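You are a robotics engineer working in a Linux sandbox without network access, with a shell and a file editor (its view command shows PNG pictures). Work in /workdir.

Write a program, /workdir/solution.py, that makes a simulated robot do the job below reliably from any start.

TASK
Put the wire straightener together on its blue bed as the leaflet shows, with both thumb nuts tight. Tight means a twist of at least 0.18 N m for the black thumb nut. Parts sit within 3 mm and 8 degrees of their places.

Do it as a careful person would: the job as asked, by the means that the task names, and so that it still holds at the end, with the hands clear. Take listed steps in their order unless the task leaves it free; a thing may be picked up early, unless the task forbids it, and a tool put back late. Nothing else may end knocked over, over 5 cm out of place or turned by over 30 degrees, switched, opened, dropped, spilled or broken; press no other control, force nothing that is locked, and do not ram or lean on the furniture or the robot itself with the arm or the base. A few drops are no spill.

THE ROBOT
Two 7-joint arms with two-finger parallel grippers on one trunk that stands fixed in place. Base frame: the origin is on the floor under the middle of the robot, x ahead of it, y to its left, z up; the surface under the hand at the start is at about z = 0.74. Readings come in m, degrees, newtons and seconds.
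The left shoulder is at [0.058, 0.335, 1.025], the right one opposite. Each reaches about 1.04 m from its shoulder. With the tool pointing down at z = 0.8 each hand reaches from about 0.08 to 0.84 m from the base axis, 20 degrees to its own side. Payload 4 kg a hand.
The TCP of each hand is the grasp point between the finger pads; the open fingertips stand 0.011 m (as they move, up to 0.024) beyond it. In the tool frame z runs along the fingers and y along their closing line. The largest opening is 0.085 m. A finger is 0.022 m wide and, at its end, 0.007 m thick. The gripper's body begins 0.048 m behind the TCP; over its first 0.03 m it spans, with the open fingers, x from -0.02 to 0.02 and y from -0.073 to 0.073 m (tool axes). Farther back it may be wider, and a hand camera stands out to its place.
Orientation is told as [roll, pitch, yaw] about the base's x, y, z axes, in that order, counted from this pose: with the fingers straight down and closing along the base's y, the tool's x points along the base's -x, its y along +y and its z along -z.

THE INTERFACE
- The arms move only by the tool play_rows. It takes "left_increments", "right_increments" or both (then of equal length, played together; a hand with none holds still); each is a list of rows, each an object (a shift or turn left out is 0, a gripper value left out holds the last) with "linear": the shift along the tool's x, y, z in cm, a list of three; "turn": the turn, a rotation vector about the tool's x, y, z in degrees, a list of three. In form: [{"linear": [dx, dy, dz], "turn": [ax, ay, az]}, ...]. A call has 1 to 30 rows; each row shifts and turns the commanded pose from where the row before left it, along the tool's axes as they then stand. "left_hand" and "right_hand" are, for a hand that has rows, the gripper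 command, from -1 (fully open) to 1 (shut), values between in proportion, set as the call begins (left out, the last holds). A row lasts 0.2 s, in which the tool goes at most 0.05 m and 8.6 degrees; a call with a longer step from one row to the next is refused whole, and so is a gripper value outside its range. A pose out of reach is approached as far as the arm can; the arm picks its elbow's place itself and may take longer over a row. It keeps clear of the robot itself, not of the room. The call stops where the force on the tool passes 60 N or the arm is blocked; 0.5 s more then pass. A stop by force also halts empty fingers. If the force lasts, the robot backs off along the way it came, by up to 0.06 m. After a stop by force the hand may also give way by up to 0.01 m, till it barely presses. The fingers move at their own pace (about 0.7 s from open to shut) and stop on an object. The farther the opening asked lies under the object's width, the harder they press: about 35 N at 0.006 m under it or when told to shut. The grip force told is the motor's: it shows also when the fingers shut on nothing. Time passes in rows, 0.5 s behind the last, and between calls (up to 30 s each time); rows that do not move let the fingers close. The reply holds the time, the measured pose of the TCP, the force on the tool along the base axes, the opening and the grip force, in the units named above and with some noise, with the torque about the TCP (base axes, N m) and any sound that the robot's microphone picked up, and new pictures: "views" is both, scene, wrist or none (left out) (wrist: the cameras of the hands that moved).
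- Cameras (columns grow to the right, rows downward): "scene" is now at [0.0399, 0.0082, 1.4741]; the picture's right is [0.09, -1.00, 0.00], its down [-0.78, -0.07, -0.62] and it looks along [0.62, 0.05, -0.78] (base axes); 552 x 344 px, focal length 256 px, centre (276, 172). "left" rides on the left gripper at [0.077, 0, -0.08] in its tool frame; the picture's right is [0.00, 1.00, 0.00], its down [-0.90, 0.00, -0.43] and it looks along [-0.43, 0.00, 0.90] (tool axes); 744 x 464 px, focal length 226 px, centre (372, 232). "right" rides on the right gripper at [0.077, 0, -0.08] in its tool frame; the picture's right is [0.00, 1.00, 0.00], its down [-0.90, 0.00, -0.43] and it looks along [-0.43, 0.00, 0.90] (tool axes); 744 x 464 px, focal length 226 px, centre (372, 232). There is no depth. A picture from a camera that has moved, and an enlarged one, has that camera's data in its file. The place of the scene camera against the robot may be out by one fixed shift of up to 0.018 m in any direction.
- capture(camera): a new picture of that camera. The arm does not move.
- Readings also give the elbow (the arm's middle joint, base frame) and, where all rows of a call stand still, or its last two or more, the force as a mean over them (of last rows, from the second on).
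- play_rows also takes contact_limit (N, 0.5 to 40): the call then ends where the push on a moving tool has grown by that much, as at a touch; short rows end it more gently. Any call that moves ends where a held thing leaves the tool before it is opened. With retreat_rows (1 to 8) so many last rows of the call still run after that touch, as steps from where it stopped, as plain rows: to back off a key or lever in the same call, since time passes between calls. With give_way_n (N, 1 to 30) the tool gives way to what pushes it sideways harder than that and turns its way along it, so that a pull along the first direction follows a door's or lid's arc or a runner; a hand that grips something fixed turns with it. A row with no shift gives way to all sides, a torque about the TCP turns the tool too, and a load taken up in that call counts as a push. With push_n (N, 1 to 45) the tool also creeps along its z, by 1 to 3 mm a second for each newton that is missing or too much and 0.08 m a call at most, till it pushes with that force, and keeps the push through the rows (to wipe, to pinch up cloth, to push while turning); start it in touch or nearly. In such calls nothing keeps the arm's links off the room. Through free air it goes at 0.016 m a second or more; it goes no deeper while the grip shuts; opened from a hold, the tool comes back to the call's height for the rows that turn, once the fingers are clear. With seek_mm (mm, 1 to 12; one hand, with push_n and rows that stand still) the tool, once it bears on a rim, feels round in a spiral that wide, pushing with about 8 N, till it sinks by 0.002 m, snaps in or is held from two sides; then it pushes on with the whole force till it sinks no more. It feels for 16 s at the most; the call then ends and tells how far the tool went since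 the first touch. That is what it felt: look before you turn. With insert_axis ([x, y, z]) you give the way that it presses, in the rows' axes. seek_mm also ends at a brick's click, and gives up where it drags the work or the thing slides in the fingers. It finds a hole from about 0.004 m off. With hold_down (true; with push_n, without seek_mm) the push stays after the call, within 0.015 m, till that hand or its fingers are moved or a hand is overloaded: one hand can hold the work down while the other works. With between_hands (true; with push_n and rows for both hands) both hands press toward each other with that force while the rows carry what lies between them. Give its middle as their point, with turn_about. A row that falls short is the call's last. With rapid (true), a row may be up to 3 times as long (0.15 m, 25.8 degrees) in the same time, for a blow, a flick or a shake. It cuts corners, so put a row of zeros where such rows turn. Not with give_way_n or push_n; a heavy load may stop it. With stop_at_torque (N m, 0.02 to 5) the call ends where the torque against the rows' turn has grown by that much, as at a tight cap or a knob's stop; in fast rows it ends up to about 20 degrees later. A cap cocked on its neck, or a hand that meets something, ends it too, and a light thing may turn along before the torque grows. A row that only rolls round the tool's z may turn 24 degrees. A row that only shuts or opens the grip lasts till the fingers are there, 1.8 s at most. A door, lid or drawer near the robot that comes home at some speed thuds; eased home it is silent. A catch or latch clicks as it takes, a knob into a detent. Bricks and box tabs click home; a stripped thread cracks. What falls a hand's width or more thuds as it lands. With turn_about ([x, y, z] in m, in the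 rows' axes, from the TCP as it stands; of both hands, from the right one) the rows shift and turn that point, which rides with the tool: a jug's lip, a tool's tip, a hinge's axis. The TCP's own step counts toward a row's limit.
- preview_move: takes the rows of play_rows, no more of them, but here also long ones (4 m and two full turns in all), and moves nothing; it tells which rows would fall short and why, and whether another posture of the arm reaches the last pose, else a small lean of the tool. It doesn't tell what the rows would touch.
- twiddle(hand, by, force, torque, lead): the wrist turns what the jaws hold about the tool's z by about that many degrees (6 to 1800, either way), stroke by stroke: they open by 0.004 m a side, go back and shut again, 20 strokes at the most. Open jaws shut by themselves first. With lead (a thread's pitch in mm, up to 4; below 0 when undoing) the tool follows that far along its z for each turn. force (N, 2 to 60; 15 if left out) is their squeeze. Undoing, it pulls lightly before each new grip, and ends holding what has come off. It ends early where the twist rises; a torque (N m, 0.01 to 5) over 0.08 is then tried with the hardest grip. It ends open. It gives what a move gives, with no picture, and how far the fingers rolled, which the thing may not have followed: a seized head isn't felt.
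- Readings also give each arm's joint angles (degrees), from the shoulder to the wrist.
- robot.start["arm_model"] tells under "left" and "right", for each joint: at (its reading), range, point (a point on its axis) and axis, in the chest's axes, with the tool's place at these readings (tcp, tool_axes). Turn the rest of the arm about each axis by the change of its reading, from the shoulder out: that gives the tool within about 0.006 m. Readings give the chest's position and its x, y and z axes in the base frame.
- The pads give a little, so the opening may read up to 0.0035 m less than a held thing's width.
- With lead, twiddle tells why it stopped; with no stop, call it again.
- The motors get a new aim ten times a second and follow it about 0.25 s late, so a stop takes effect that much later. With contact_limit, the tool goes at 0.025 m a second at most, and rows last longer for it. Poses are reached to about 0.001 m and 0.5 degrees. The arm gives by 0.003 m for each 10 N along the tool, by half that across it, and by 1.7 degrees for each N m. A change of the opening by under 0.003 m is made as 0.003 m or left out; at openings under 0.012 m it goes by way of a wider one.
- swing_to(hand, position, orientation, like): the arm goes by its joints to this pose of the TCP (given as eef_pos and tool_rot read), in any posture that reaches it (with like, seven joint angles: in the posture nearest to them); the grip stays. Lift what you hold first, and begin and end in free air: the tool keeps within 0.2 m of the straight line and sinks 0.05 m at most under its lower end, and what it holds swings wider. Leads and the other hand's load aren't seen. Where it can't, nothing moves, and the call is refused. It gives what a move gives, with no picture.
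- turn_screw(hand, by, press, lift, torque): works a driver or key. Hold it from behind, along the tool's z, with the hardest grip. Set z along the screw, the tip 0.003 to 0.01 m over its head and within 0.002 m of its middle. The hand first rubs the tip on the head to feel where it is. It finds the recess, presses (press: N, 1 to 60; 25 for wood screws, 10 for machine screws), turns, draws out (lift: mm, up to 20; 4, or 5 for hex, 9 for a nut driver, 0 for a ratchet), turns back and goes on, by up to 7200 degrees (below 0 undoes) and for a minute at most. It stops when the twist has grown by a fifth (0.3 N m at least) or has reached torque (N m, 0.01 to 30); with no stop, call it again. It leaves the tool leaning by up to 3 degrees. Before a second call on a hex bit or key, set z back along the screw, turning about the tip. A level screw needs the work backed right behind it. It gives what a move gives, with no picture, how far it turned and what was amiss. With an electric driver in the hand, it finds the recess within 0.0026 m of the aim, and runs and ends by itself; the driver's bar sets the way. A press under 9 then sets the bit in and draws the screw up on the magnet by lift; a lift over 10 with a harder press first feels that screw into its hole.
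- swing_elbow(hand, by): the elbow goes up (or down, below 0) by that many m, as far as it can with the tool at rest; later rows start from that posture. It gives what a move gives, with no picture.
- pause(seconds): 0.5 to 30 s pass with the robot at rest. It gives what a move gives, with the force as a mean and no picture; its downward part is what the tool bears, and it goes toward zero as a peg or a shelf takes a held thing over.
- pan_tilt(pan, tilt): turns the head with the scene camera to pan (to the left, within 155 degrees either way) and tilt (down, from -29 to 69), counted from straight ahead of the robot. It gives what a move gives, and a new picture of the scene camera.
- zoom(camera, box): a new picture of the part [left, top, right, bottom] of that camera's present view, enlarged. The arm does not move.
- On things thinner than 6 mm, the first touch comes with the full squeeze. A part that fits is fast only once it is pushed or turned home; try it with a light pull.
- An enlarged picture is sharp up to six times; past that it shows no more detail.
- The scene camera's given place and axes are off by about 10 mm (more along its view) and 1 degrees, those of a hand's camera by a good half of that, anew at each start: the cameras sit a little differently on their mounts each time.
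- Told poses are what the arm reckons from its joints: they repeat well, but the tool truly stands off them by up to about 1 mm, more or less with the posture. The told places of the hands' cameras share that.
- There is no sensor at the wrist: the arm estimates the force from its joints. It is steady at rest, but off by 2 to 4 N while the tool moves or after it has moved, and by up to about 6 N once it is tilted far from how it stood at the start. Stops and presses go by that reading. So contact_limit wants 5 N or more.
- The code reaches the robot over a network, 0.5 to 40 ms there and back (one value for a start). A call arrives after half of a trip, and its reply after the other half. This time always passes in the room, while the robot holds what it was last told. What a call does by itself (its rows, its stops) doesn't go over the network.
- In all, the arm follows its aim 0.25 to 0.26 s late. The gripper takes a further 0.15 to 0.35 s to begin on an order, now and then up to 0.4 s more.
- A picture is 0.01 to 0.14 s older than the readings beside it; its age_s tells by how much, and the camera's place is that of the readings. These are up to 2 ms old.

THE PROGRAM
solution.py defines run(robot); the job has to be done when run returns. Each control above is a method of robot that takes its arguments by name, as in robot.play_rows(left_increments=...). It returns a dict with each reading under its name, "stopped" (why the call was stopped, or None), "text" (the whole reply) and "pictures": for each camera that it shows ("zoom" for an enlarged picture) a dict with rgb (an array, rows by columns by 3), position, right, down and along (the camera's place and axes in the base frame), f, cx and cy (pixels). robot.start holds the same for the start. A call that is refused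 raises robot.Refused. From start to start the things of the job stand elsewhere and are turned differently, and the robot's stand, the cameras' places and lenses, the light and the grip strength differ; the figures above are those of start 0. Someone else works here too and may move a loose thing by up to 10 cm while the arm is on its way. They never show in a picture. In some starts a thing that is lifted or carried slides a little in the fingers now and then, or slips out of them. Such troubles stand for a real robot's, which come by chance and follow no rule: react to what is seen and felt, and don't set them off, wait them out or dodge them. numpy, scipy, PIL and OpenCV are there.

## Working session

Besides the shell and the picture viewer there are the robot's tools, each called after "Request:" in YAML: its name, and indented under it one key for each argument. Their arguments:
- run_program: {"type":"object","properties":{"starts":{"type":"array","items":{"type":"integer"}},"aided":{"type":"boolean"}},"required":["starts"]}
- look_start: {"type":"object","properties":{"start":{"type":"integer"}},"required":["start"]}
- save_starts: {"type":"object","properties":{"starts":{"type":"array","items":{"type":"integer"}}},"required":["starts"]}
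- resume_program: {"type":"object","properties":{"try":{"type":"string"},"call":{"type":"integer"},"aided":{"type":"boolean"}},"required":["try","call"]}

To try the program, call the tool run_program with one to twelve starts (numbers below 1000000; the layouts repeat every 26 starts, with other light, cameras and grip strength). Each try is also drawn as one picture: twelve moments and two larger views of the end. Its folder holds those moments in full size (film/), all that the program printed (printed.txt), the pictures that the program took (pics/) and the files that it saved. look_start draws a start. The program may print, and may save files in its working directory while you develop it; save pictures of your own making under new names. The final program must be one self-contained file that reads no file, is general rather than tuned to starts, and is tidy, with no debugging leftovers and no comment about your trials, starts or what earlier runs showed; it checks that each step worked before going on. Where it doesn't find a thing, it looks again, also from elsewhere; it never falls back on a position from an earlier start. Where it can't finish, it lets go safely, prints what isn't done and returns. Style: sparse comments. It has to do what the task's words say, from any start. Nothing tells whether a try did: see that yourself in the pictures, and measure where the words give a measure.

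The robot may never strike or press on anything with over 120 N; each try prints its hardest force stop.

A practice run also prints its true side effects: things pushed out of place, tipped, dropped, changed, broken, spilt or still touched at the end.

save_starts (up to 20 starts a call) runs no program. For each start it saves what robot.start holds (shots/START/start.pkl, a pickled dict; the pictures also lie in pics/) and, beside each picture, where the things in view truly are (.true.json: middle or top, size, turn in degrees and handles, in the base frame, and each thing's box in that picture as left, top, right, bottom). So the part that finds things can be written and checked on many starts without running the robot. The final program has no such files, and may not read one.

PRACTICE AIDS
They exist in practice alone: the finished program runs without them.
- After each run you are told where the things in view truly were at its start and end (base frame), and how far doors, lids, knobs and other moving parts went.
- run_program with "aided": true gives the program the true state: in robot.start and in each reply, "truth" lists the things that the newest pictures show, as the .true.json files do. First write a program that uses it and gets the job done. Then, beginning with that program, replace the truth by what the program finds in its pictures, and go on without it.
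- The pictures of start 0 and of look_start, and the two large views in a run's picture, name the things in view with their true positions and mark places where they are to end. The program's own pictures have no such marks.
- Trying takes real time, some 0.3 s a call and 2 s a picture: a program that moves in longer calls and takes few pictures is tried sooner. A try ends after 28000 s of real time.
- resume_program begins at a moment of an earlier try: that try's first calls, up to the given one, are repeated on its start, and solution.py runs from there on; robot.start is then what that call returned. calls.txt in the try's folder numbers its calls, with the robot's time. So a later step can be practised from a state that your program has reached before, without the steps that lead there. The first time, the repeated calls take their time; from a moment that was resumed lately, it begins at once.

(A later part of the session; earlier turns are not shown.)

```bash
cd /workdir && cat src/h_scout.py src/e_arm.py
```

```text
# ---------------------------------------------------------------- looking round

# Where wide pictures are taken: places across the board and along it, from its middle.
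ON_BOARD, ROUND_BOARD = ((0,), (0, 0.3, -0.3)), ((-0.25, 0.1), (-0.5, -0.17, 0.17, 0.5))


class Trouble(Exception):
    pass


def around(point, radius):
    return point + radius * np.array(list(itertools.product((-1, 1), (-1, 1), (-0.3, 0.3))))


def overhead(tools, rays):
    """Prefers sight lines straight down, with the camera on the robot's side of the hand."""
    return (angle(rays, -EZ) / (15 * DEG)) ** 2 + 5 * tools[:, 0, 0]


def afresh(shots, target):
    """Rates sight lines by how much they add to the pictures at hand."""
    def wish(tools, rays):
        alike = sum(np.exp(-(angle(rays, target - shot.eye) / (35 * DEG)) ** 2) for shot in shots)
        return 5 * alike + (angle(rays, -EZ) / (50 * DEG)) ** 4
    return wish


def telling(shots, thing):
    """Rates sight lines on a part: fresh ones, and for a guide those that meet its drilled face."""
    def wish(tools, rays):
        return afresh(shots, thing.centre)(tools, rays) - 6 * (thing.kind == "guide") * np.abs(rays @ thing.at[:3, 1])
    return wish


class Scout(Bench):
    """Moves the hand cameras about to learn where things are."""

    def __init__(self, robot):
        super().__init__()
        readings = dict(robot.start)
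        self.arms = [Arm(robot, name, readings) for name in HANDS]
        self.parked, self.datums = set(), {}

    def park(self, arm):
        if arm not in self.parked:
            self.parked.add(arm)
            goal = pose(arm.shoulder + (0.33, 0.17 * arm.side, -0.03), aimed(-EZ, 80 * DEG * arm.side))
            arm.follow(arm.route(goal, self.skyline()))
            if arm.tangled and arm.is_at(goal, 0.05):
                log("  UNTANGLE", arm.name, arm.read("joint angles"))
                with contextlib.suppress(arm.robot.Refused):
                    arm.call("swing_to", hand=arm.name, position=goal[:3, 3].tolist(), like=arm.home,
                             orientation=[0, 0, 80 * arm.side])
                log("  ->", arm.read("joint angles"))

    def go(self, arm, goal, load=None, tolerance=5 * MM):
        """Takes a hand to a pose, with the other one out of the way; tells whether it arrived."""
        for other in self.arms:
            if other is not arm or arm.tangled and load is None:
                self.park(other)
        self.parked.discard(arm)
        for _ in range(2):
            there = arm.follow(arm.route(goal, self.skyline(), load))
            log("  GO", arm.name, arm.readings["stopped"], (arm.tool - goal)[:3, 3] / MM, turn_between(arm.tool, goal) / DEG, arm.read("joint angles")) if not there else None
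            if there or arm.readings["stopped"] and load is not None:
                break
        return arm.is_at(goal, tolerance)

    def face(self, target, distance, wish, arms=None):
        """Brings a camera to where it sees the target; gives its arm."""
        terrain = self.skyline()
        options = [(*arm.vantage(target, distance, terrain, wish), arm) for arm in arms or self.arms]
        cost, tool, arm = min(options, key=lambda option: option[0] + 0.5 * (option[2] in self.parked))
        if cost == np.inf:
            return None
        self.go(arm, tool)
        arm.tried.append(tool)
        return arm

    def find_bed(self, arm):
        """Finds the bed, and gives the picture that shows it."""
        level = TABLE + (BOARD_SIZE[2] + BED_SIZE[2]) * MM
        for x, y in itertools.product((0.64, 0.52, 0.72), (0, 0.15, -0.15)):
            if self.face(np.array([x, y, level]), 0.35, overhead, [arm]):
                shot = arm.snap()
                score, bed = sight_bed(shot, level)
                if score > 0.4:
                    self.move_bed(bed.at)
                    return shot
        raise Trouble("the bed is not to be seen")

    def move_bed(self, at):
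        self.bed = self.bed or Thing("bed", at)
        for thing in self.fitted:
            thing.at = at @ inv(self.bed.at) @ thing.at
        self.bed.at = at

    def circle_bed(self, arm):
        """Looks at the bed from several sides; gives the shots with their matches on it."""
        shots, sightings = [], []

        def wish(tools, rays):
            turned = sum(np.exp(-(turn_between(tools, shot.tool) / (60 * DEG)) ** 2) for shot in shots)
            return 3 * turned + 0.5 * afresh(shots, self.bed.centre)(tools, rays)

        while len(sightings) < 6 and len(shots) < 14 and self.face(self.bed.centre, 0.25, wish, [arm]):
            shots.append(arm.snap(apply(self.bed.at, self.bed.shape.hull * (1.3, 1.15, 1))))
            score, bed = lock_bed(shots[-1], self.bed.at)
            if score > 0.45:
                sightings.append((shots[-1], matches(bed, shots[-1], (), 0.4 * MM)))
        if len(sightings) < 4:
            raise Trouble(f"the {arm.name} camera does not show the bed well enough")
        return sightings

    def calibrate(self):
        """Learns how the cameras sit on the hands, such that both see the bed at one height."""
        rounds, beds = {}, []
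        for arm in self.arms[::-1]:
            rounds[arm] = self.circle_bed(arm)
            beds.append(calibrate(arm, rounds[arm], self.bed.at))
            self.move_bed(beds[-1])
            log("cal", arm.name, self.bed.at[:3, 3] / MM, arm.mount[:3, 3] / MM)
        self.move_bed(nudged(beds[0], twist_between(*beds) / 2))
        self.datums = {arm: calibrate(arm, rounds[arm], self.bed.at, 0.01) for arm in self.arms}

    def map_table(self, shots):
        heading = rot(EZ * np.arctan2(self.bed.at[1, 0], self.bed.at[0, 0]))
        self.board = Thing("board", pose(self.bed.at[:3, 3] - EZ * BED_SIZE[2] * MM, heading))
        refine(self.board, shots, (30, 30, 0.01, 0.001, 0.001, 2), reaches=(25, 15, 8, 4, 2, 1))
        self.ground = map_ground(shots, self.board)

    def overlook(self, target):
        arm = self.face(target, 0.38, overhead)
        if arm and arm.opening < 80:
            arm.grip(FULL_OPENING)
        return arm and arm.snap()

    def scan(self, wide):
        """Takes stock of the parts that lie flat in a wide picture; gives the spots that it has looked at."""
        self.forget_absent(wide)
        tried, shots = [], []
        while self.lacking() and len(tried) < 24:
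            fresh = [(spot, radius) for spot, radius in self.spots(wide) if angle(spot - wide.eye, -EZ) < 42 * DEG
                     and all(np.linalg.norm(spot - old) > 8 * MM for old, _ in tried)]
            if not fresh:
                break
            spot, radius = fresh[0]
            tried.append(fresh[0])
            if not self.over_bed(spot) and wide.frames(around(spot, 0.7 * radius)).all():
                framing = [shot for shot in shots if shot.frames(around(spot, radius + 0.012)).all()]
                shots = framing or [wide.arm.snap(around(spot, radius + 0.025))]
                merit, thing = self.recognise(shots[:1], spot, self.suspects())
                log("  spot", spot / MM // 1, thing and thing.kind, round(merit, 2), thing and round(thing.certainty, 2))
                if merit > 0.45:
                    self.admit(thing)
        return tried

    def study(self, spot, radius, patience=1):
        """Looks at a doubtful spot closely and from several sides, for a part that may lie at a slant."""
        shots, blanks, arms = [], [], None
        while self.lacking() and len(shots) < 3 and len(blanks) < patience:
            if not (arm := self.face(spot, 0.2, afresh(shots + blanks, spot), arms)):
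                return
            arms, shot = [arm], arm.snap(around(spot, radius + 0.035))
            if shots:
                shots.append(shot)
                spot = self.ranged(spot, shots) if len(shots) == 2 else spot
                flat, slanted = (self.recognise(shots, spot, self.suspects(), tumbled) for tumbled in (False, True))
                merit, thing = best_of([(1.05 * flat[0], flat[1]), slanted])
                log("  study", len(shots), spot / MM // 1, flat[1] and flat[1].kind, flat[0], slanted[1] and slanted[1].kind, slanted[0], thing and angle(thing.at[:3, 2], EZ) / DEG)
                if merit > (0.55 if len(shots) < 3 else 0.3):
                    return self.admit(thing)
                if merit < 0.12:
                    return
                spot = thing.centre
            elif near := [entry for entry in self.spots(shot) if np.linalg.norm(entry[0] - spot) < radius + 0.015]:
                (spot, radius), shots = near[0], [shot]
            else:
                log("  blank", spot / MM // 1)
                blanks.append(shot)

    def resolve(self, doubts, near, studied):
        """Studies the doubtful spots, the likeliest first, for as long as parts are missing."""
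        def unlikelihood(doubt):
            return self.astray(doubt[0]) / 0.05 + np.linalg.norm(doubt[0] - near) / 0.3 - min(doubt[1], 0.015) / 0.01

        for spot, radius in sorted(doubts, key=unlikelihood):
            if not self.accounts_for(spot) and all(np.linalg.norm(spot - old) > 0.015 for old in studied):
                studied.append(spot)
                self.study(spot, radius)

    def stations(self, across, along):
        return [apply(self.board.at, (x, y, 0)) for x in across for y in along]

    def sweep(self, stations, near, studied):
        doubts = []
        for station in sorted(stations, key=lambda station: np.linalg.norm(station - near)):
            if self.lacking() and (wide := self.overlook(station)):
                doubts += self.scan(wide)
        self.resolve(doubts, near, studied)

    def search(self, near, kind):
        """Looks for a missing part: first near a place, then all over the board, then on the table round it."""
        near, studied = np.r_[near[:2], self.board.at[2, 3]], []
        doubts = self.scan(wide) if (wide := self.overlook(near)) else []
        if self.missing(kind) > 0:
            self.resolve([doubt for doubt in doubts if np.linalg.norm(doubt[0] - near) < 0.2], near, studied)
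        if self.missing(kind) > 0 and self.over_bed(near, 0.02):
            self.study(near + 0.04 * EZ, 0.05, 3)
        for places in (ON_BOARD, ROUND_BOARD):
            if self.missing(kind) > 0:
                self.sweep(self.stations(*places), near, studied)

    def survey(self):
        self.loose, self.supports = [], []
        self.map_table([self.find_bed(self.arms[1])])
        self.calibrate()
        wides, doubts, studied = [], [], []
        for station in self.stations(*ON_BOARD):
            if wide := self.overlook(station):
                wides.append(wide)
                self.map_table(wides)
                doubts += self.scan(wide)
        self.resolve(doubts, self.bed.centre, studied)
        self.sweep(self.stations(*ROUND_BOARD), self.bed.centre, studied)


# ---------------------------------------------------------------- arms

DOWN = np.diag([-1.0, 1.0, -1.0])
UPPER_ARM, FOREARM, HAND = 0.4208, 0.3143, 0.3094
FULL_OPENING = 85.2


def aimed(direction, spin):
    """The tool's axes when it points in a direction, spun about the vertical before it leans."""
    return align(-EZ, direction) @ rot(EZ * spin) @ DOWN


def spin_of(tool):
    flat = align(-EZ, tool[:3, 2]).T @ tool[:3, :3] @ DOWN
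    return np.arctan2(flat[1, 0], flat[0, 0])


def glide(start, goal, step, laps=0):
    """Poses, one for each row, from start to goal; laps adds whole turns to the spin."""
    spin = wrap(spin_of(goal) - spin_of(start)) + 2 * np.pi * laps
    lean = rotvec(align(start[:3, 2], goal[:3, 2]))
    way = goal[:3, 3] - start[:3, 3]
    count = int(max(np.linalg.norm(way) / step, (abs(spin) + 1.1 * np.linalg.norm(lean)) / (8.2 * DEG))) + 1
    return [pose(start[:3, 3] + t * way, aimed(rot(lean * t) @ start[:3, 2], spin_of(start) + t * spin))
            for t in np.arange(1, count + 1) / count]


@functools.cache
def attitudes():
    """A spread of tool poses that point more or less down."""
    directions = [-EZ] + [rot(EZ * heading * DEG) @ rot(EY * lean * DEG) @ -EZ
                          for lean in (12, 24, 36) for heading in range(0, 360, 30)]
    return np.array([pose(rotation=aimed(d, spin * DEG)) for d in directions for spin in range(0, 360, 20)])


def as_rows(start, poses):
    steps = [inv(a) @ b for a, b in zip([start] + poses, poses)]
    return [{"linear": (s[:3, 3] * 100).tolist(), "turn": (rotvec(s) / DEG).tolist()} for s in steps]


class Arm:
    def __init__(self, robot, name, readings):
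        self.robot, self.name, self.readings = robot, name, readings
        self.side = 1 if name == "left" else -1
        model, picture = robot.start["arm_model"][name], robot.start["pictures"][name]
        self.shoulder = np.array(readings["chest position"]) + np.r_[model["point"][0][:2], model["point"][1][2]]
        tool_axes, points, axes = (np.array(model[k]) for k in ("tool_axes", "point", "axis"))
        self.roll_sense = np.sign(axes[6] @ tool_axes[2])
        hinge = tool_axes @ np.cross(points[5] - points[3], tool_axes[2])
        self.roll_zero = model["at"][6] * DEG + self.roll_sense * np.arctan2(hinge[1], hinge[0])
        self.mount, self.bracket = np.eye(4), np.eye(4)
        self.bracket = inv(self.tool) @ Shot(picture, self).told
        self.native = picture["f"], np.array([picture["cx"], picture["cy"]]), np.array(picture["rgb"].shape[1::-1])
        self.aim = self.tool  # the commanded pose, from which rows count
        self.tried = []  # the poses at which the present step has been tried
        self.home, self.usual_swivel = self.read("joint angles"), (self.swivel + 20 * DEG) / 2

    def read(self, what):
        return self.readings[f"{self.name}_{what}"]

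    @property
    def tool(self):
        return pose(self.read("eef_pos"), Rotation.from_euler("xyz", self.read("tool_rot"), True).as_matrix() @ DOWN)

    @property
    def opening(self):
        return self.read("gripper_width") / MM

    @property
    def roll(self):
        return self.read("joint angles")[6] * DEG

    @property
    def swivel(self):
        """How far the elbow is swung outward from its highest place."""
        line = unit(apply(self.tool, -HAND * EZ) - self.shoulder)
        out, elbow = unit(np.cross(EZ, line)), self.read("elbow") - self.shoulder
        return np.arctan2(self.side * elbow @ out, elbow @ np.cross(line, out))

    @property
    def tangled(self):
        """Whether the elbow has strayed or the wrist has flipped."""
        return abs(self.swivel - self.usual_swivel) > 50 * DEG or self.read("joint angles")[5] * self.home[5] < 0

    @property
    def camera(self):
        """The camera's pose in the tool frame."""
        return self.bracket @ self.mount

    def posture(self, tools):
        """For tool poses: the reach to spare, the bend of the wrist, the last joint's angle and the forearm's twist."""
        z = tools[:, :3, 2]
        span = tools[:, :3, 3] - HAND * z - self.shoulder
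        length, line = np.linalg.norm(span, axis=1, keepdims=True), unit(span)
        out = unit(np.cross(EZ, line))
        bulge = np.cos(self.usual_swivel) * np.cross(line, out) + np.sin(self.usual_swivel) * self.side * out
        along = (length ** 2 + UPPER_ARM ** 2 - FOREARM ** 2) / (2 * length)
        elbow = along * line + np.sqrt(np.maximum(UPPER_ARM ** 2 - along ** 2, 0)) * bulge
        forearm = unit(span - elbow)
        hinge = np.einsum("nij,ni->nj", tools[:, :3, :3], np.cross(forearm, z))
        roll = wrap(self.roll_zero - self.roll_sense * np.arctan2(hinge[:, 1], hinge[:, 0]))
        twist = angle(np.cross(bulge, line), np.cross(forearm, z))
        return UPPER_ARM + FOREARM - length[:, 0], angle(forearm, z), roll, twist

    def strain(self, tools):
        """A cost for each tool pose that grows toward the arm's limits and is infinite past them."""
        spare, bend, roll, twist = self.posture(tools)
        cost = (np.maximum(0.035 - spare, 0) / 0.02) ** 2 + (np.maximum(np.abs(roll) / DEG - 115, 0) / 30) ** 2
        cost += (np.maximum(35 - bend / DEG, 0) / 15) ** 2 + (np.maximum(bend / DEG - 95, 0) / 12) ** 2
        across = -self.side * (tools[:, 1, 3] - HAND * tools[:, 1, 2])
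        cost += (np.maximum(across - 0.1, 0) / 0.1) ** 2 + (np.maximum(twist / DEG - 80, 0) / 20) ** 2
        beyond = (spare < 0.006) | (spare > 0.36) | (bend > 112 * DEG) | (np.abs(roll) > 152 * DEG) | (across > 0.25)
        return np.where(beyond, np.inf, cost)

    def wariness(self, tools):
        """A cost for tool poses like those that have been tried before, so that a failure isn't repeated."""
        alike = 0
        for old in self.tried:
            apart = np.linalg.norm((tools - old)[:, :3, 3], axis=1)
            alike += np.exp(-(turn_between(tools, old) / (25 * DEG)) ** 2 - (apart / 0.05) ** 2)
        return alike ** 2

    def is_at(self, goal, tolerance=2 * MM):
        return np.linalg.norm((self.tool - goal)[:3, 3]) < tolerance and turn_between(self.tool, goal) < 10 * tolerance

    def call(self, control, **arguments):
        reply = getattr(self.robot, control)(**arguments)
        self.readings.update(reply)
        if reply["stopped"] or control != "play_rows" or "push_n" in arguments:
            self.aim = self.tool
        return reply

    def play(self, rows, **options):
        return self.call("play_rows", **{f"{self.name}_increments": rows}, **options)["stopped"]

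    def follow(self, poses, **options):
        """Plays the poses as rows; tells whether the tool got to the last."""
        for first in range(0, len(poses), 30):
            some = poses[first:first + 30]
            if self.play(as_rows(self.aim, some), **options) or not self.is_at(some[-1]) and self.play([{}] * 3):
                return False
            if not self.is_at(some[-1]):
                self.aim = some[-1] if "contact_limit" in options else self.tool
                return False
            self.aim = nudged(some[-1], twist_between(some[-1], self.tool) / 4)
        return True

    def move(self, goal, step=0.02, **options):
        return self.follow(glide(self.aim, goal, step), **options)

    def ease_up(self, height):
        """Raises the hand unless what it holds is caught; tells whether it came up."""
        return self.move(shifted(self.aim, height * EZ), 0.005, contact_limit=15)

    def route(self, goal, terrain, load=None):
        """Poses that take the hand, and the points of its load, to the goal just clear of the terrain."""
        def widest_roll(poses):
            roll = np.unwrap(self.posture(np.array(poses))[2])
            return np.abs(roll - roll[0] + self.roll).max()

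        start, step = self.aim, 0.04 if load is None else 0.02
        poses = np.array(min(([start] + glide(start, goal, step, laps) for laps in (-1, 0, 1)), key=widest_roll))
        points = np.vstack(gripper_skin(round(self.opening)) + (() if load is None else (load,)))
        for _ in range(3):
            short = np.maximum(0.012 - self.posture(poses)[0], 0)[:, None]
            poses[:, :3, 3] -= 1.1 * short * unit((poses[:, :3, 3] - self.shoulder) * (1, 1, 0))
            lowest = poses[:, 2, 3] + terrain.sunk(poses, points, 12) + (0.015 if load is None else 0.006)
            lowest = np.max([np.pad(lowest, 1, "edge")[k:k + len(poses)] for k in range(3)], 0)
            apart = np.abs(np.subtract.outer(*[np.arange(len(poses))] * 2))
            poses[:, 2, 3] = np.maximum(poses[:, 2, 3], (lowest - 0.5 * step * apart).max(1))
        poses = [start, *poses, goal]
        return [p for a, b in zip(poses, poses[1:]) if np.abs(a - b).max() > 1e-6 for p in glide(a, b, 1.15 * step)]

    def vantage(self, target, distance, terrain, wish):
        """The best tool pose from which the camera sees the target, with its cost; wish rates poses and sight lines."""
        tools = attitudes().copy()
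        rays = tools[:, :3, :3] @ self.camera[:3, :3] @ unit(np.array([0, -0.1, 1]))
        tools[:, :3, 3] = target - distance * rays - tools[:, :3, :3] @ self.camera[:3, 3]
        line = target - rays[:, None] * np.linspace(0.012, distance, 60)[:, None]
        cost = self.strain(tools) + self.wariness(tools) + wish(tools, rays) + 0.3 * turn_between(tools, self.tool)
        cost += 3 * (terrain.height(line, 3) > line[..., 2]).any(1)
        cost[terrain.sunk(tools, np.vstack(gripper_skin(round(self.opening)))[::3], 12) > -0.025] = np.inf
        return cost.min(), tools[cost.argmin()]

    def grip(self, opening):
        self.play([{}], **{f"{self.name}_hand": float(np.clip(1 - 2 * opening / FULL_OPENING, -1, 1))})

    def holds(self, width):
        return max(width - 3.8, 3) < self.opening < width + 3

    def twiddle(self, by, **options):
        """Turns what lies between the fingers; tells whether it came to resist with the torque asked for."""
        reply = self.call("twiddle", hand=self.name, by=by, **options)
        log("  twiddle", by, options, reply["stopped"], reply["fingers rolled"], reply["strokes"], reply.get("heard"), reply["time"])
        return "twist" in (reply["stopped"] or "")

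    def snap(self, points=None):
        """A picture of the hand's camera, enlarged to show the points."""
        if points is None:
            reply = self.robot.capture(camera=self.name)
        else:
            f, principal, size = self.native
            q = apply(inv(self.tool @ self.camera), points)
            uv = np.clip(q[:, :2] / np.maximum(q[:, 2:], 0.01) * f + principal, 0, size)
            half = size / 2 * np.clip(((uv.max(0) - uv.min(0)) / size).max(), 1 / 6, 1)
            middle = np.clip((uv.max(0) + uv.min(0)) / 2, half, size - half)
            reply = self.robot.zoom(camera=self.name, box=[int(round(v)) for v in (*(middle - half), *(middle + half))])
        self.readings.update(reply)
        return Shot(reply["pictures"][self.name if points is None else "zoom"], self)
```

```bash
cd /workdir && cat src/i_job.py
```

```text
# ---------------------------------------------------------------- the job

# Each seat on the bed, in the leaflet's order, and how far above it the part first meets its pin or walls (mm).
Step = collections.namedtuple("Step", "kind place entry")
STEPS = [
    *(Step("block", (-22.6, y, 0), 5) for y in (-25, 25)),
    Step("bar", (-45.2, 0, 0), 10),
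    *(Step("spacer", (x, y, 0), 26) for x, y in PINS),
    *(Step("roller", (x, y, 10), 16) for x, y in PINS),
    *(Step("roller", (-16.4, y, 10), 16) for y in (-25, 25)),
    *(Step("guide", (0, y, 0), 9) for y in (-110, 110)),
    Step("plate", (0, 0, POST_TOP), 16),
    *(Step("nut", (x, y, 37.5), 5) for x, y in POSTS),
]
PLATE_TOP, THREAD_PITCH = POST_TOP + 6, 1.0
SNUG, FIRM = 0.3, 0.42  # N m


class Load:
    """A part in the fingers, with its pose in the tool frame."""

    def __init__(self, hold, thing, held):
        self.arm, self.width, self.gap, self.thing, self.held = hold.arm, hold.width, hold.gap, thing, held

    @property
    def present(self):
        return self.arm.holds(self.width)

    def tool_for(self, at):
        return at @ inv(self.held)

    def measure(self, shot, others):
        """Finds how the part sits between the fingers; tells whether it could be made out.

        One picture says little about a part's depth or a thin part's swing, so these change only on good evidence.
        """
        def moved():
            return np.linalg.norm(thing.centre - apply(expected, thing.shape.middle)) / MM

        thing, axes, expected = self.thing, shot.tool[:3, :3], shot.tool @ self.held
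        thing.at, give = expected, 0.2 if self.width < 13 and not thing.tumbled else 3
        score = refine(thing, [shot], (1.5, 0.5, 0.1, 2, give, 2), others, axes=axes)
        if score < 0.6 or moved() > 1.8:
            pinch = apply(shot.tool, EZ * (finger_tip(self.width) - 4) * MM)
            tries = [(score + (0.12 if moved() <= 1.8 else -0.03), thing.at)]
            for sink, swing in itertools.product((0, 2, 4, 7, 10), (0, -8, 8, -18, 18, -30, 30)):
                thing.at = shifted(about(expected, pinch, rot(axes[:, 1] * swing * DEG)), -EZ * sink * MM)
                fit = refine(thing, [shot], (1.5, 0.5, 3, 2, 8, 2), others, axes=axes)
                tries.append((fit - moved() / 100 - turn_between(thing.at, expected) / (300 * DEG), thing.at))
            log("  SLID?", score, tries[0][0], best_of(tries[1:])[0])
            thing.at = best_of(tries)[1]
            score = agreement(thing, [shot], others)
        log("  in hand", round(score, 2), (thing.centre - apply(expected, thing.shape.middle)) @ axes / MM, rotvec(thing.at @ inv(expected)) @ axes / DEG)
        if score > 0.3:
            self.held = inv(shot.tool) @ thing.at
        return score > 0.3


class Job(Scout):
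    def __init__(self, robot):
        super().__init__(robot)
        self.load, self.tight = None, set()

    def missing(self, kind):
        return super().missing(kind) - bool(self.load and self.load.thing.kind == kind)

    def seat(self, step):
        return self.bed.at @ pose(np.array(step.place) * MM)

    def candidates(self, step):
        """The loose parts for a seat: first any that lies on the bed, then those on the seat's side."""
        for attempt in range(4):
            if any(part.kind == step.kind for part in self.loose):
                break
            if attempt % 2:
                self.loose = []
            self.search(self.bed.centre, step.kind)
        parts = sorted((part for part in self.loose if part.kind == step.kind), key=lambda part: part.centre[1])
        if not parts:
            raise Trouble(f"no {step.kind} is to be found")
        rank = sum(other.kind == step.kind and other not in self.seats
                   and self.seat(other)[1, 3] < self.seat(step)[1, 3] for other in STEPS)
        return sorted(parts, key=lambda part: (not self.over_bed(part.centre), abs(parts.index(part) - rank)))

    def look_again(self, thing):
        """Finds a part anew that isn't as it was thought to be."""
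        if thing in self.loose:
            self.loose.remove(thing)
        self.study(thing.centre, thing.shape.radius)
        self.search(thing.centre, thing.kind)

    def read_hole(self, guide):
        """Looks at a guide's drilled face, to tell which end is its top."""
        shots = []
        while abs(guide.certainty) < 0.2 and len(shots) < 2:
            if not (arm := self.face(guide.centre, 0.18, telling(shots, guide))):
                break
            shots.append(arm.snap(around(guide.centre, 0.04)))
            if not self.refit(guide, shots[-1]):
                return self.look_again(guide)
        guide.certainty = max(guide.certainty, 0.2)

    def take(self, thing, hold, brush=0):
        """Picks a part up, unless things turn out not to be as thought."""
        arm, way, grip = hold.arm, approach(hold.tool), inv(thing.at) @ hold.tool
        if not self.go(arm, shifted(hold.tool, -0.05 * way), tolerance=0.02):
            return
        arm.grip(hold.width + 26)
        if not self.refit(thing, arm.snap(around(thing.centre, thing.shape.radius + 0.015))):
            return self.look_again(thing)
        if thing.kind == "guide" and thing.certainty < 0.2:
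            return
        tools = thing.at @ symmetries(thing.kind) @ grip
        tool = tools[turn_between(tools, hold.tool).argmin()]
        (gap,), _ = room_for(tool[None], hold.width, self.terrain(thing, brush), 0.5)
        log("  shift", (tool - hold.tool)[:3, 3] / MM, turn_between(tool, hold.tool) / DEG, "gap", gap)
        if not gap or turn_between(tool, hold.tool) > 8 * DEG or arm.strain(tool[None])[0] == np.inf:
            return

        arm.grip(hold.width + 2 * gap)
        fingers = apply(tool, gripper_skin(hold.width)[0])
        above = shifted(tool, -way * np.clip(thing.hull[:, 2].max() - fingers[:, 2].min() + 3 * MM, 5 * MM, 0.04))
        if arm.move(above, 0.01, contact_limit=10):
            arm.move(tool, 0.004, contact_limit=10)
        self.loose.remove(thing)
        miss = (inv(arm.tool) @ tool)[:3, 3]
        if np.linalg.norm(miss) < 2.5 * MM:
            arm.grip(0)
            log("  shut", miss / MM, arm.opening, hold.width, arm.read("contact_force"), arm.read("grasp_force"))
            if arm.holds(hold.width) and (not self.over_bed(thing.centre) or arm.ease_up(0.025)):
                self.load = Load(hold._replace(gap=gap), thing, shifted(inv(grip), miss * (1, 0, 1)))
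                return
            arm.grip(hold.width + 2 * gap)
        log("  MISSED", miss / MM, arm.readings["stopped"])
        arm.move(shifted(tool, -0.05 * way))
        self.look_again(thing)

    def carry(self, at):
        """Brings the held part to a pose; tells whether it got there."""
        load = self.load
        points = apply(load.held, np.vstack([load.thing.shape.hull, load.thing.shape.points]))
        return self.go(load.arm, load.tool_for(at), points) and load.present

    def let_go(self):
        load, self.load = self.load, None
        load.arm.grip(load.width + 2 * load.gap)
        load.arm.move(shifted(load.arm.aim, -0.045 * approach(load.arm.aim)), 0.012)

    def lose(self):
        """Looks for the part that has slipped from the fingers."""
        load, self.load = self.load, None
        log("  LOST", load.arm.tool[:3, 3] / MM)
        load.arm.grip(30)
        self.search(load.arm.tool[:3, 3], load.thing.kind)

    def free_places(self):
        """Poses on free spots in which the held part can be set down, the best first."""
        load, kind = self.load, self.load.thing.kind
        rests = np.array([at for spot in self.free_spots(kind) for at in lying(kind, UPS[kind], spot)])
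        rests = (rests[:, None] @ symmetries(kind)[::2 if kind in ROUND else 1]).reshape(-1, 4, 4)
        lifts = np.repeat([0, 3, 6, 12], len(rests))
        places = np.tile(rests, (4, 1, 1))
        places[:, 2, 3] += lifts * MM
        tools = places @ inv(load.held)
        cost = load.arm.strain(tools) + lifts + (angle(tools[:, :3, 2], -EZ) / (30 * DEG)) ** 2
        cost += 0.2 * turn_between(tools, load.arm.tool) + 3 * np.linalg.norm((tools - load.arm.tool)[:, :3, 3], axis=1)
        some = np.isfinite(cost)
        cost[some] += np.minimum(room_for(tools[some], load.width, self.terrain())[1], 50)
        return places[cost.argsort()]

    def set_down(self, at=None):
        """Puts the held part down on the board or the table."""
        load, arm, thing = self.load, self.load.arm, self.load.thing
        for attempt in range(4):
            if not load.present:
                return self.lose()
            if attempt or at is None:
                at = self.free_places()[attempt]
            if self.carry(shifted(at, 0.012 * EZ)):
                load.measure(arm.snap(around(at[:3, 3], thing.shape.radius + 0.02)), self.things)
                if room_for(load.tool_for(at)[None], load.width, self.terrain(), -1)[0][0]:
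                    break
        arm.move(shifted(load.tool_for(at), -0.5 * MM * EZ), 0.002, contact_limit=6)
        log("  down", (arm.tool @ load.held - at)[:3, 3] / MM, arm.readings["stopped"] and arm.readings["stopped"][:30])
        thing.tumbled = False
        self.leave(at)

    def leave(self, at):
        """Lets go of the held part, which should now lie at a pose, and looks whether it does."""
        arm, thing = self.load.arm, self.load.thing
        self.let_go()
        thing.at = at
        self.loose.append(thing)
        if not self.refit(thing, arm.snap(around(thing.centre, thing.shape.radius + 0.02))):
            self.look_again(thing)

    def uncover(self, thing):
        """Slides a part out from under the cloth and lets go of it again, so that no cloth is carried off with it."""
        terrain, options = self.terrain(thing), []
        ways = [rot(EZ * heading * DEG) @ EX for heading in range(0, 360, 15)]
        way = min(ways, key=lambda way: crowding(thing, 0.022 * way, terrain))
        for brush in (0, 4, 7, 10, 14, 20, 30):
            holds = Holds(self.arms, thing.kind, thing.at, self.terrain(thing, brush), 62, brush, way)
            costs = holds.costs + grips(thing.kind)[2]
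            options.append((costs.min(), holds.hold(*np.unravel_index(costs.argmin(), costs.shape)), brush))
        cost, hold, brush = min(options, key=lambda option: option[0])
        log("  UNCOVER", [round(o[0], 1) for o in options], way, brush, hold.gap, angle(hold.tool[:3, 2], -EZ) / DEG)
        if cost == np.inf:
            return self.look_again(thing)
        hold.arm.tried.append(hold.tool)
        self.take(thing, hold, brush)
        if self.load:
            hold.arm.move(shifted(hold.arm.aim, MM * EZ))
            hold.arm.move(shifted(hold.arm.aim, 0.022 * way), 0.004, contact_limit=10)
            self.leave(shifted(hold.arm.tool @ self.load.held, -MM * EZ))

    def track_bed(self, shot, others):
        """Finds the bed's place as this picture shows it; gives False if it is plainly gone from there."""
        datum = self.datums[shot.arm]
        bed, others = Thing("bed", datum), [*self.fitted, *others]
        in_sight = len(shot.outline(bed, others)[0]) > 100
        score = refine(bed, [shot], (1, 1, 0.05, 0.02, 0.02, 0.3), others, FINE)
        log("  bed", round(score, 2), (bed.at - datum)[:3, 3] / MM, len(shot.outline(bed, others)[0]))
        self.move_bed(bed.at if score > 0.35 else datum)
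        return score > 0.25 or not in_sight

    def lower(self, goal, entry):
        """Lets the held part down to a tool pose, feeling for the way in if it catches; tells whether it's in."""
        def short():
            return (arm.tool - goal)[2, 3] / MM

        arm = self.load.arm
        arm.move(shifted(goal, EZ * (entry + 3) * MM))
        arm.move(shifted(goal, -EZ * (3 if self.load.thing.kind == "nut" else 1) * MM), 0.003, contact_limit=8)
        log("  short", (arm.tool - goal)[:3, 3] / MM, arm.read("contact_force"), "gap", self.load.gap, arm.readings["stopped"] and arm.readings["stopped"][20:60])
        if 2.5 < short() < entry + 4 and self.load.present:
            arm.play([{}] * 3, push_n=10, seek_mm=2.5, insert_axis=(-arm.tool[2, :3]).tolist())
            log("  SEEK", (arm.tool - goal)[:3, 3] / MM, arm.read("contact_force"), arm.readings["stopped"] and arm.readings["stopped"][20:60])
        return short() < max(2.5, entry - 10)

    def insert(self, step, move):
        """Brings the held part to its seat and checks it there."""
        load, arm, thing = self.load, self.load.arm, self.load.thing
        play = 1.4 * MM * (step.kind == "block")  # a block goes in behind its stop and is then pushed up to it
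        place = shifted(inv(self.bed.at) @ move.at, -EX * play)
        entry = step.entry + step.place[2] - (apply(place, thing.shape.middle) - thing.shape.middle)[2] / MM
        for _ in range(3):
            arrived = self.carry(shifted(self.bed.at @ place, EZ * (entry + 5) * MM))
            mouth = self.seat(step)[:3, 3] + EZ * step.entry * MM
            shot = arrived and arm.snap(around(mouth, thing.shape.radius + 0.03))
            if not load.present and np.linalg.norm((arm.tool - move.put.tool)[:2, 3]) < 0.015:
                log("  LOST at seat")
                return self.release(step)
            if not arrived:
                return self.set_down()
            measured = load.measure(shot, self.things)
            if not self.track_bed(shot, [thing]):
                self.set_down()
                return self.survey()
            goal = load.tool_for(self.bed.at @ place)
            (gap,), _ = room_for(goal[None], load.width, self.terrain(), -0.5)
            if not (measured and gap and arm.strain(goal[None])[0] < np.inf):
                log("  NO ROOM", measured, gap)
                return self.set_down()
            load.gap = gap
            if self.lower(goal, entry):
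                if play and load.present:
                    arm.move(shifted(arm.aim, self.bed.at[:3, 0] * 1.5 * play))
                return self.release(step)
            log("  BLOCKED")
            if not (load.present and arm.ease_up(0.012)):
                return self.release(step)
        self.set_down()
        self.review()

    def release(self, step):
        arm = self.load.arm
        self.let_go()
        if not self.seated(step, arm):
            self.search(self.seat(step)[:3, 3], step.kind)
            self.review()

    def is_home(self, step, off):
        """Whether a part that is off its seat by this pose counts as fitted. A block must leave room for the bar."""
        x, y, z = off[:3, 3] / MM
        in_the_way = step.kind == "block" and STEPS[2] not in self.seats and x < -1.2
        down = z < 1.5 + 2.5 * (step.kind == "nut") and angle(off[:3, 2], EZ) < 5 * DEG
        return np.hypot(x, y) < 2.2 and down and not in_the_way

    def seated(self, step, arm):
        """Looks whether a part sits the right way round on its seat, from up to three sides, and takes note of it."""
        thing, shots, found = Thing(step.kind, self.seat(step)), [], 0
        self.seats.pop(step, None)
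        while arm and len(shots) < 3:
            shots.append(arm.snap(around(thing.centre, thing.shape.radius + 0.03)))
            self.track_bed(shots[-1], [thing])
            trials = [Thing(step.kind, self.seat(step)) for _ in range(2)]
            EdgeMap(shots[-1], thing.centre, 0.7 * MM, 8 * MM).slide(trials[1], self.things)
            slack = (1, 1, 1.5 if step.kind == "nut" else 0.3, 1, 1, 2)
            score, trial = best_of((refine(t, shots[-1:], slack, self.things, (1.2, 0.7, 0.4)), t) for t in trials)
            off = inv(self.seat(step)) @ trial.at
            if score > 0.55 and self.is_home(step, off):
                found, thing.at = found + 1, trial.at
                thing.certainty += evidence(trial, shots[-1:], self.things)
            log("  seated", step.kind, round(score, 2), round(thing.certainty, 2), off[:3, 3] / MM, rotvec(off) / DEG)
            if found and abs(thing.certainty) > 0.15:
                break
            arm = len(shots) < 3 and self.face(thing.centre, 0.18, telling(shots, thing))
        if thing.certainty > (0.15 if found < 2 or step.kind == "block" else -0.15):
            self.seats[step] = thing
        return step in self.seats

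    def review(self):
        """Checks the fitted parts that nothing covers or holds; gives the steps that have come undone."""
        undone = []
        for index, step in enumerate(STEPS[:-3]):
            if step in self.seats:
                centre, later = self.seats[step].centre, [self.seats[s] for s in STEPS[index + 1:] if s in self.seats]
                if not any(other.hides(centre[None], centre + EZ)[0] for other in later + self.loose):
                    arm = self.face(centre, 0.2, telling([], self.seats[step]))
                    if arm and not self.seated(step, arm):
                        undone.append(step)
        log("  REVIEW", [step.kind for step in undone])
        return undone

    def choose(self, step):
        """The next part to move and its move. A part of another kind that lies on the bed is cleared away first."""
        strays = [thing for thing in self.loose if thing.kind != step.kind and self.over_bed(thing.centre)]
        for thing in strays or self.candidates(step):
            if thing.kind == "guide" and thing.certainty < 0.2:
                self.read_hole(thing)
                if thing not in self.loose:
                    return None, None
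            if thing.hull[:, 2].min() < self.board.at[2, 3] - 5 * MM and (wide := self.overlook(thing.centre)):
                self.map_cloth(wide)
                if self.covered(thing):
                    self.uncover(thing)
                    return None, None
            spots = self.free_spots(thing.kind)
            goal = resting(thing.kind, self.bed.at[:3, :3], spots[0]) if strays else self.seat(step)
            move = plan(self.arms, thing, goal, self.terrain(thing), spots)
            log(thing.kind, step.place, "t", self.arms[0].readings["time"], "at", thing.centre / MM // 1, move.pick.arm.name, "cost", move.cost, move.final, "lean", angle(move.pick.tool[:3, 2], -EZ) // DEG, angle(move.put.tool[:3, 2], -EZ) // DEG)
            if move.cost < HOPELESS:
                return thing, move._replace(final=move.final and not strays)
            if self.over_bed(thing.centre):
                break
        return thing, None

    def advance(self, step):
        """Makes one move toward getting a part onto its seat."""
        for nut, stud in itertools.product(self.loose, STEPS[-2:]):
            if nut.kind == "nut" and stud not in self.seats and self.is_home(stud, inv(self.seat(stud)) @ nut.at):
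                self.seats[stud] = nut  # its thread has caught, so it can't be lifted
                return self.loose.remove(nut)
        thing, move = self.choose(step)
        if move:
            move.pick.arm.tried.append(move.pick.tool)
            self.take(thing, move.pick)
        elif thing:
            self.jostle(thing)
            self.look_again(thing)
        if self.load and move.final:
            move.put.arm.tried.append(move.put.tool)
            self.insert(step, move)
        elif self.load:
            self.set_down(move.at)

    def jostle(self, thing):
        """Pushes a part that no grip can get at a little way."""
        options = pushes(self.arms, thing, self.terrain(thing))
        cost, arm, stroke = min(options, key=lambda push: push[0], default=(np.inf, None, None))
        log("  JOSTLE", cost, arm and arm.name, arm and stroke[0, :3, 3] / MM, arm and stroke[-1, :3, 3] / MM)
        if cost < np.inf and self.go(arm, shifted(stroke[0], 0.04 * EZ)):
            arm.tried.append(stroke[2])
            arm.grip(0)
            arm.move(stroke[0], 0.004, contact_limit=12)
            if arm.is_at(stroke[0], 5 * MM):
                arm.move(stroke[-1], 0.004, contact_limit=12)
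            log("  pushed", arm.tool[:3, 3] / MM, arm.readings["stopped"])
            arm.move(shifted(arm.aim, 0.04 * EZ))

    def nut_height(self, step, arm):
        """Measures from the side how far a nut stands above the plate (mm); gives None if it isn't on its stud."""
        nut, shots = self.seats.pop(step), []
        while arm:
            shots.append(arm.snap(around(nut.centre, 0.05)))
            self.track_bed(shots[-1], [nut])
            places = [np.array([*step.place[:2], PLATE_TOP + height]) * MM for height in range(10)]
            trials = [Thing("nut", self.bed.at @ pose(place)) for place in places]
            slack = (0.15, 0.15, 1, 0.3, 0.3, 1)
            score, trial = best_of((refine(t, shots[-1:], slack, self.things, (1, 0.6, 0.4)), t) for t in trials)
            log("  nut height", score, (inv(self.bed.at) @ trial.at)[2, 3] / MM - PLATE_TOP)
            if score > 0.45:
                self.seats[step] = trial
                return (inv(self.bed.at) @ trial.at)[2, 3] / MM - PLATE_TOP
            arm = len(shots) < 4 and self.face(nut.centre, 0.18, afresh(shots, nut.centre))
        return None

    def tighten(self, step):
        """Screws a nut down till it turns no more and is seen to sit on the plate."""
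        def tools():
            stud = apply(self.bed.at, np.array([*step.place[:2], 0]) * MM)
            spot = (*stud[:2], self.seats[step].at[2, 3] + (7 + finger_tip(26)) * MM)
            return np.array([pose(spot, aimed(rot(EY * -lean * DEG) @ -EZ, spin * DEG))
                             for lean in (0, 3, 6) for spin in range(0, 360, 10)])

        costs = np.array([arm.strain(tools()) + (arm.posture(tools())[2] / (90 * DEG)) ** 2 for arm in self.arms])
        costs += (angle(tools()[:, :3, 2], -EZ) / DEG) ** 2
        side, choice = np.unravel_index(costs.argmin(), costs.shape)
        arm, firm = self.arms[side], False
        log("tighten", arm.name, costs.min(), arm.readings["time"])
        for _ in range(7):
            self.go(arm, shifted(tools()[choice], 0.02 * EZ))
            arm.grip(40)
            height = self.nut_height(step, arm)
            if height is None:
                return
            if firm and height < 1.5:
                return self.tight.add(step)
            if not self.go(arm, shifted(tools()[choice], 0.02 * EZ)):
                return
            if arm.move(tools()[choice], 0.004, contact_limit=10):
                if firm:  # it has bound before reaching the plate
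                    arm.twiddle(-360, lead=-THREAD_PITCH, force=40)
                    firm = False
                elif arm.twiddle(1800, lead=THREAD_PITCH, torque=SNUG) or height < 0.5:
                    firm = arm.twiddle(300, torque=FIRM) or arm.twiddle(300, torque=SNUG) or height < 0.5
            arm.grip(40)
            arm.move(shifted(arm.aim, 0.02 * EZ))

    def pending(self, steps):
        return [step for step in steps if step not in self.seats or step.kind == "nut" and step not in self.tight]

    def assemble(self):
        self.survey()
        log("survey", self.arms[0].readings["time"], self.lacking())
        attempts = collections.Counter()
        for stage in (STEPS[:-3], STEPS):
            while steps := self.pending(stage) or self.review():
                step = steps[0]
                attempts[step] += 1
                if attempts[step] > 20:
                    raise Trouble(f"a {step.kind} could not be fitted")
                if attempts[step] == 1:
                    for arm in self.arms:
                        arm.tried.clear()
                if step in self.seats:
                    self.tighten(step)
                else:
                    self.advance(step)

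    def withdraw(self):
        if self.load:
            self.set_down()
        for arm in self.arms:
            self.park(arm)


def run(robot):
    job = Job(robot)
    try:
        job.assemble()
    except Exception as trouble:
        print("Stopped:", repr(trouble))
        print("Not fitted:", ", ".join(step.kind for step in STEPS if step not in job.seats) or "none")
        print("Nuts not tight:", len(POSTS) - len(job.tight))
    else:
        print("The straightener is assembled and both nuts are tight.")
    job.withdraw()
    log("END", job.arms[0].readings["time"])
```

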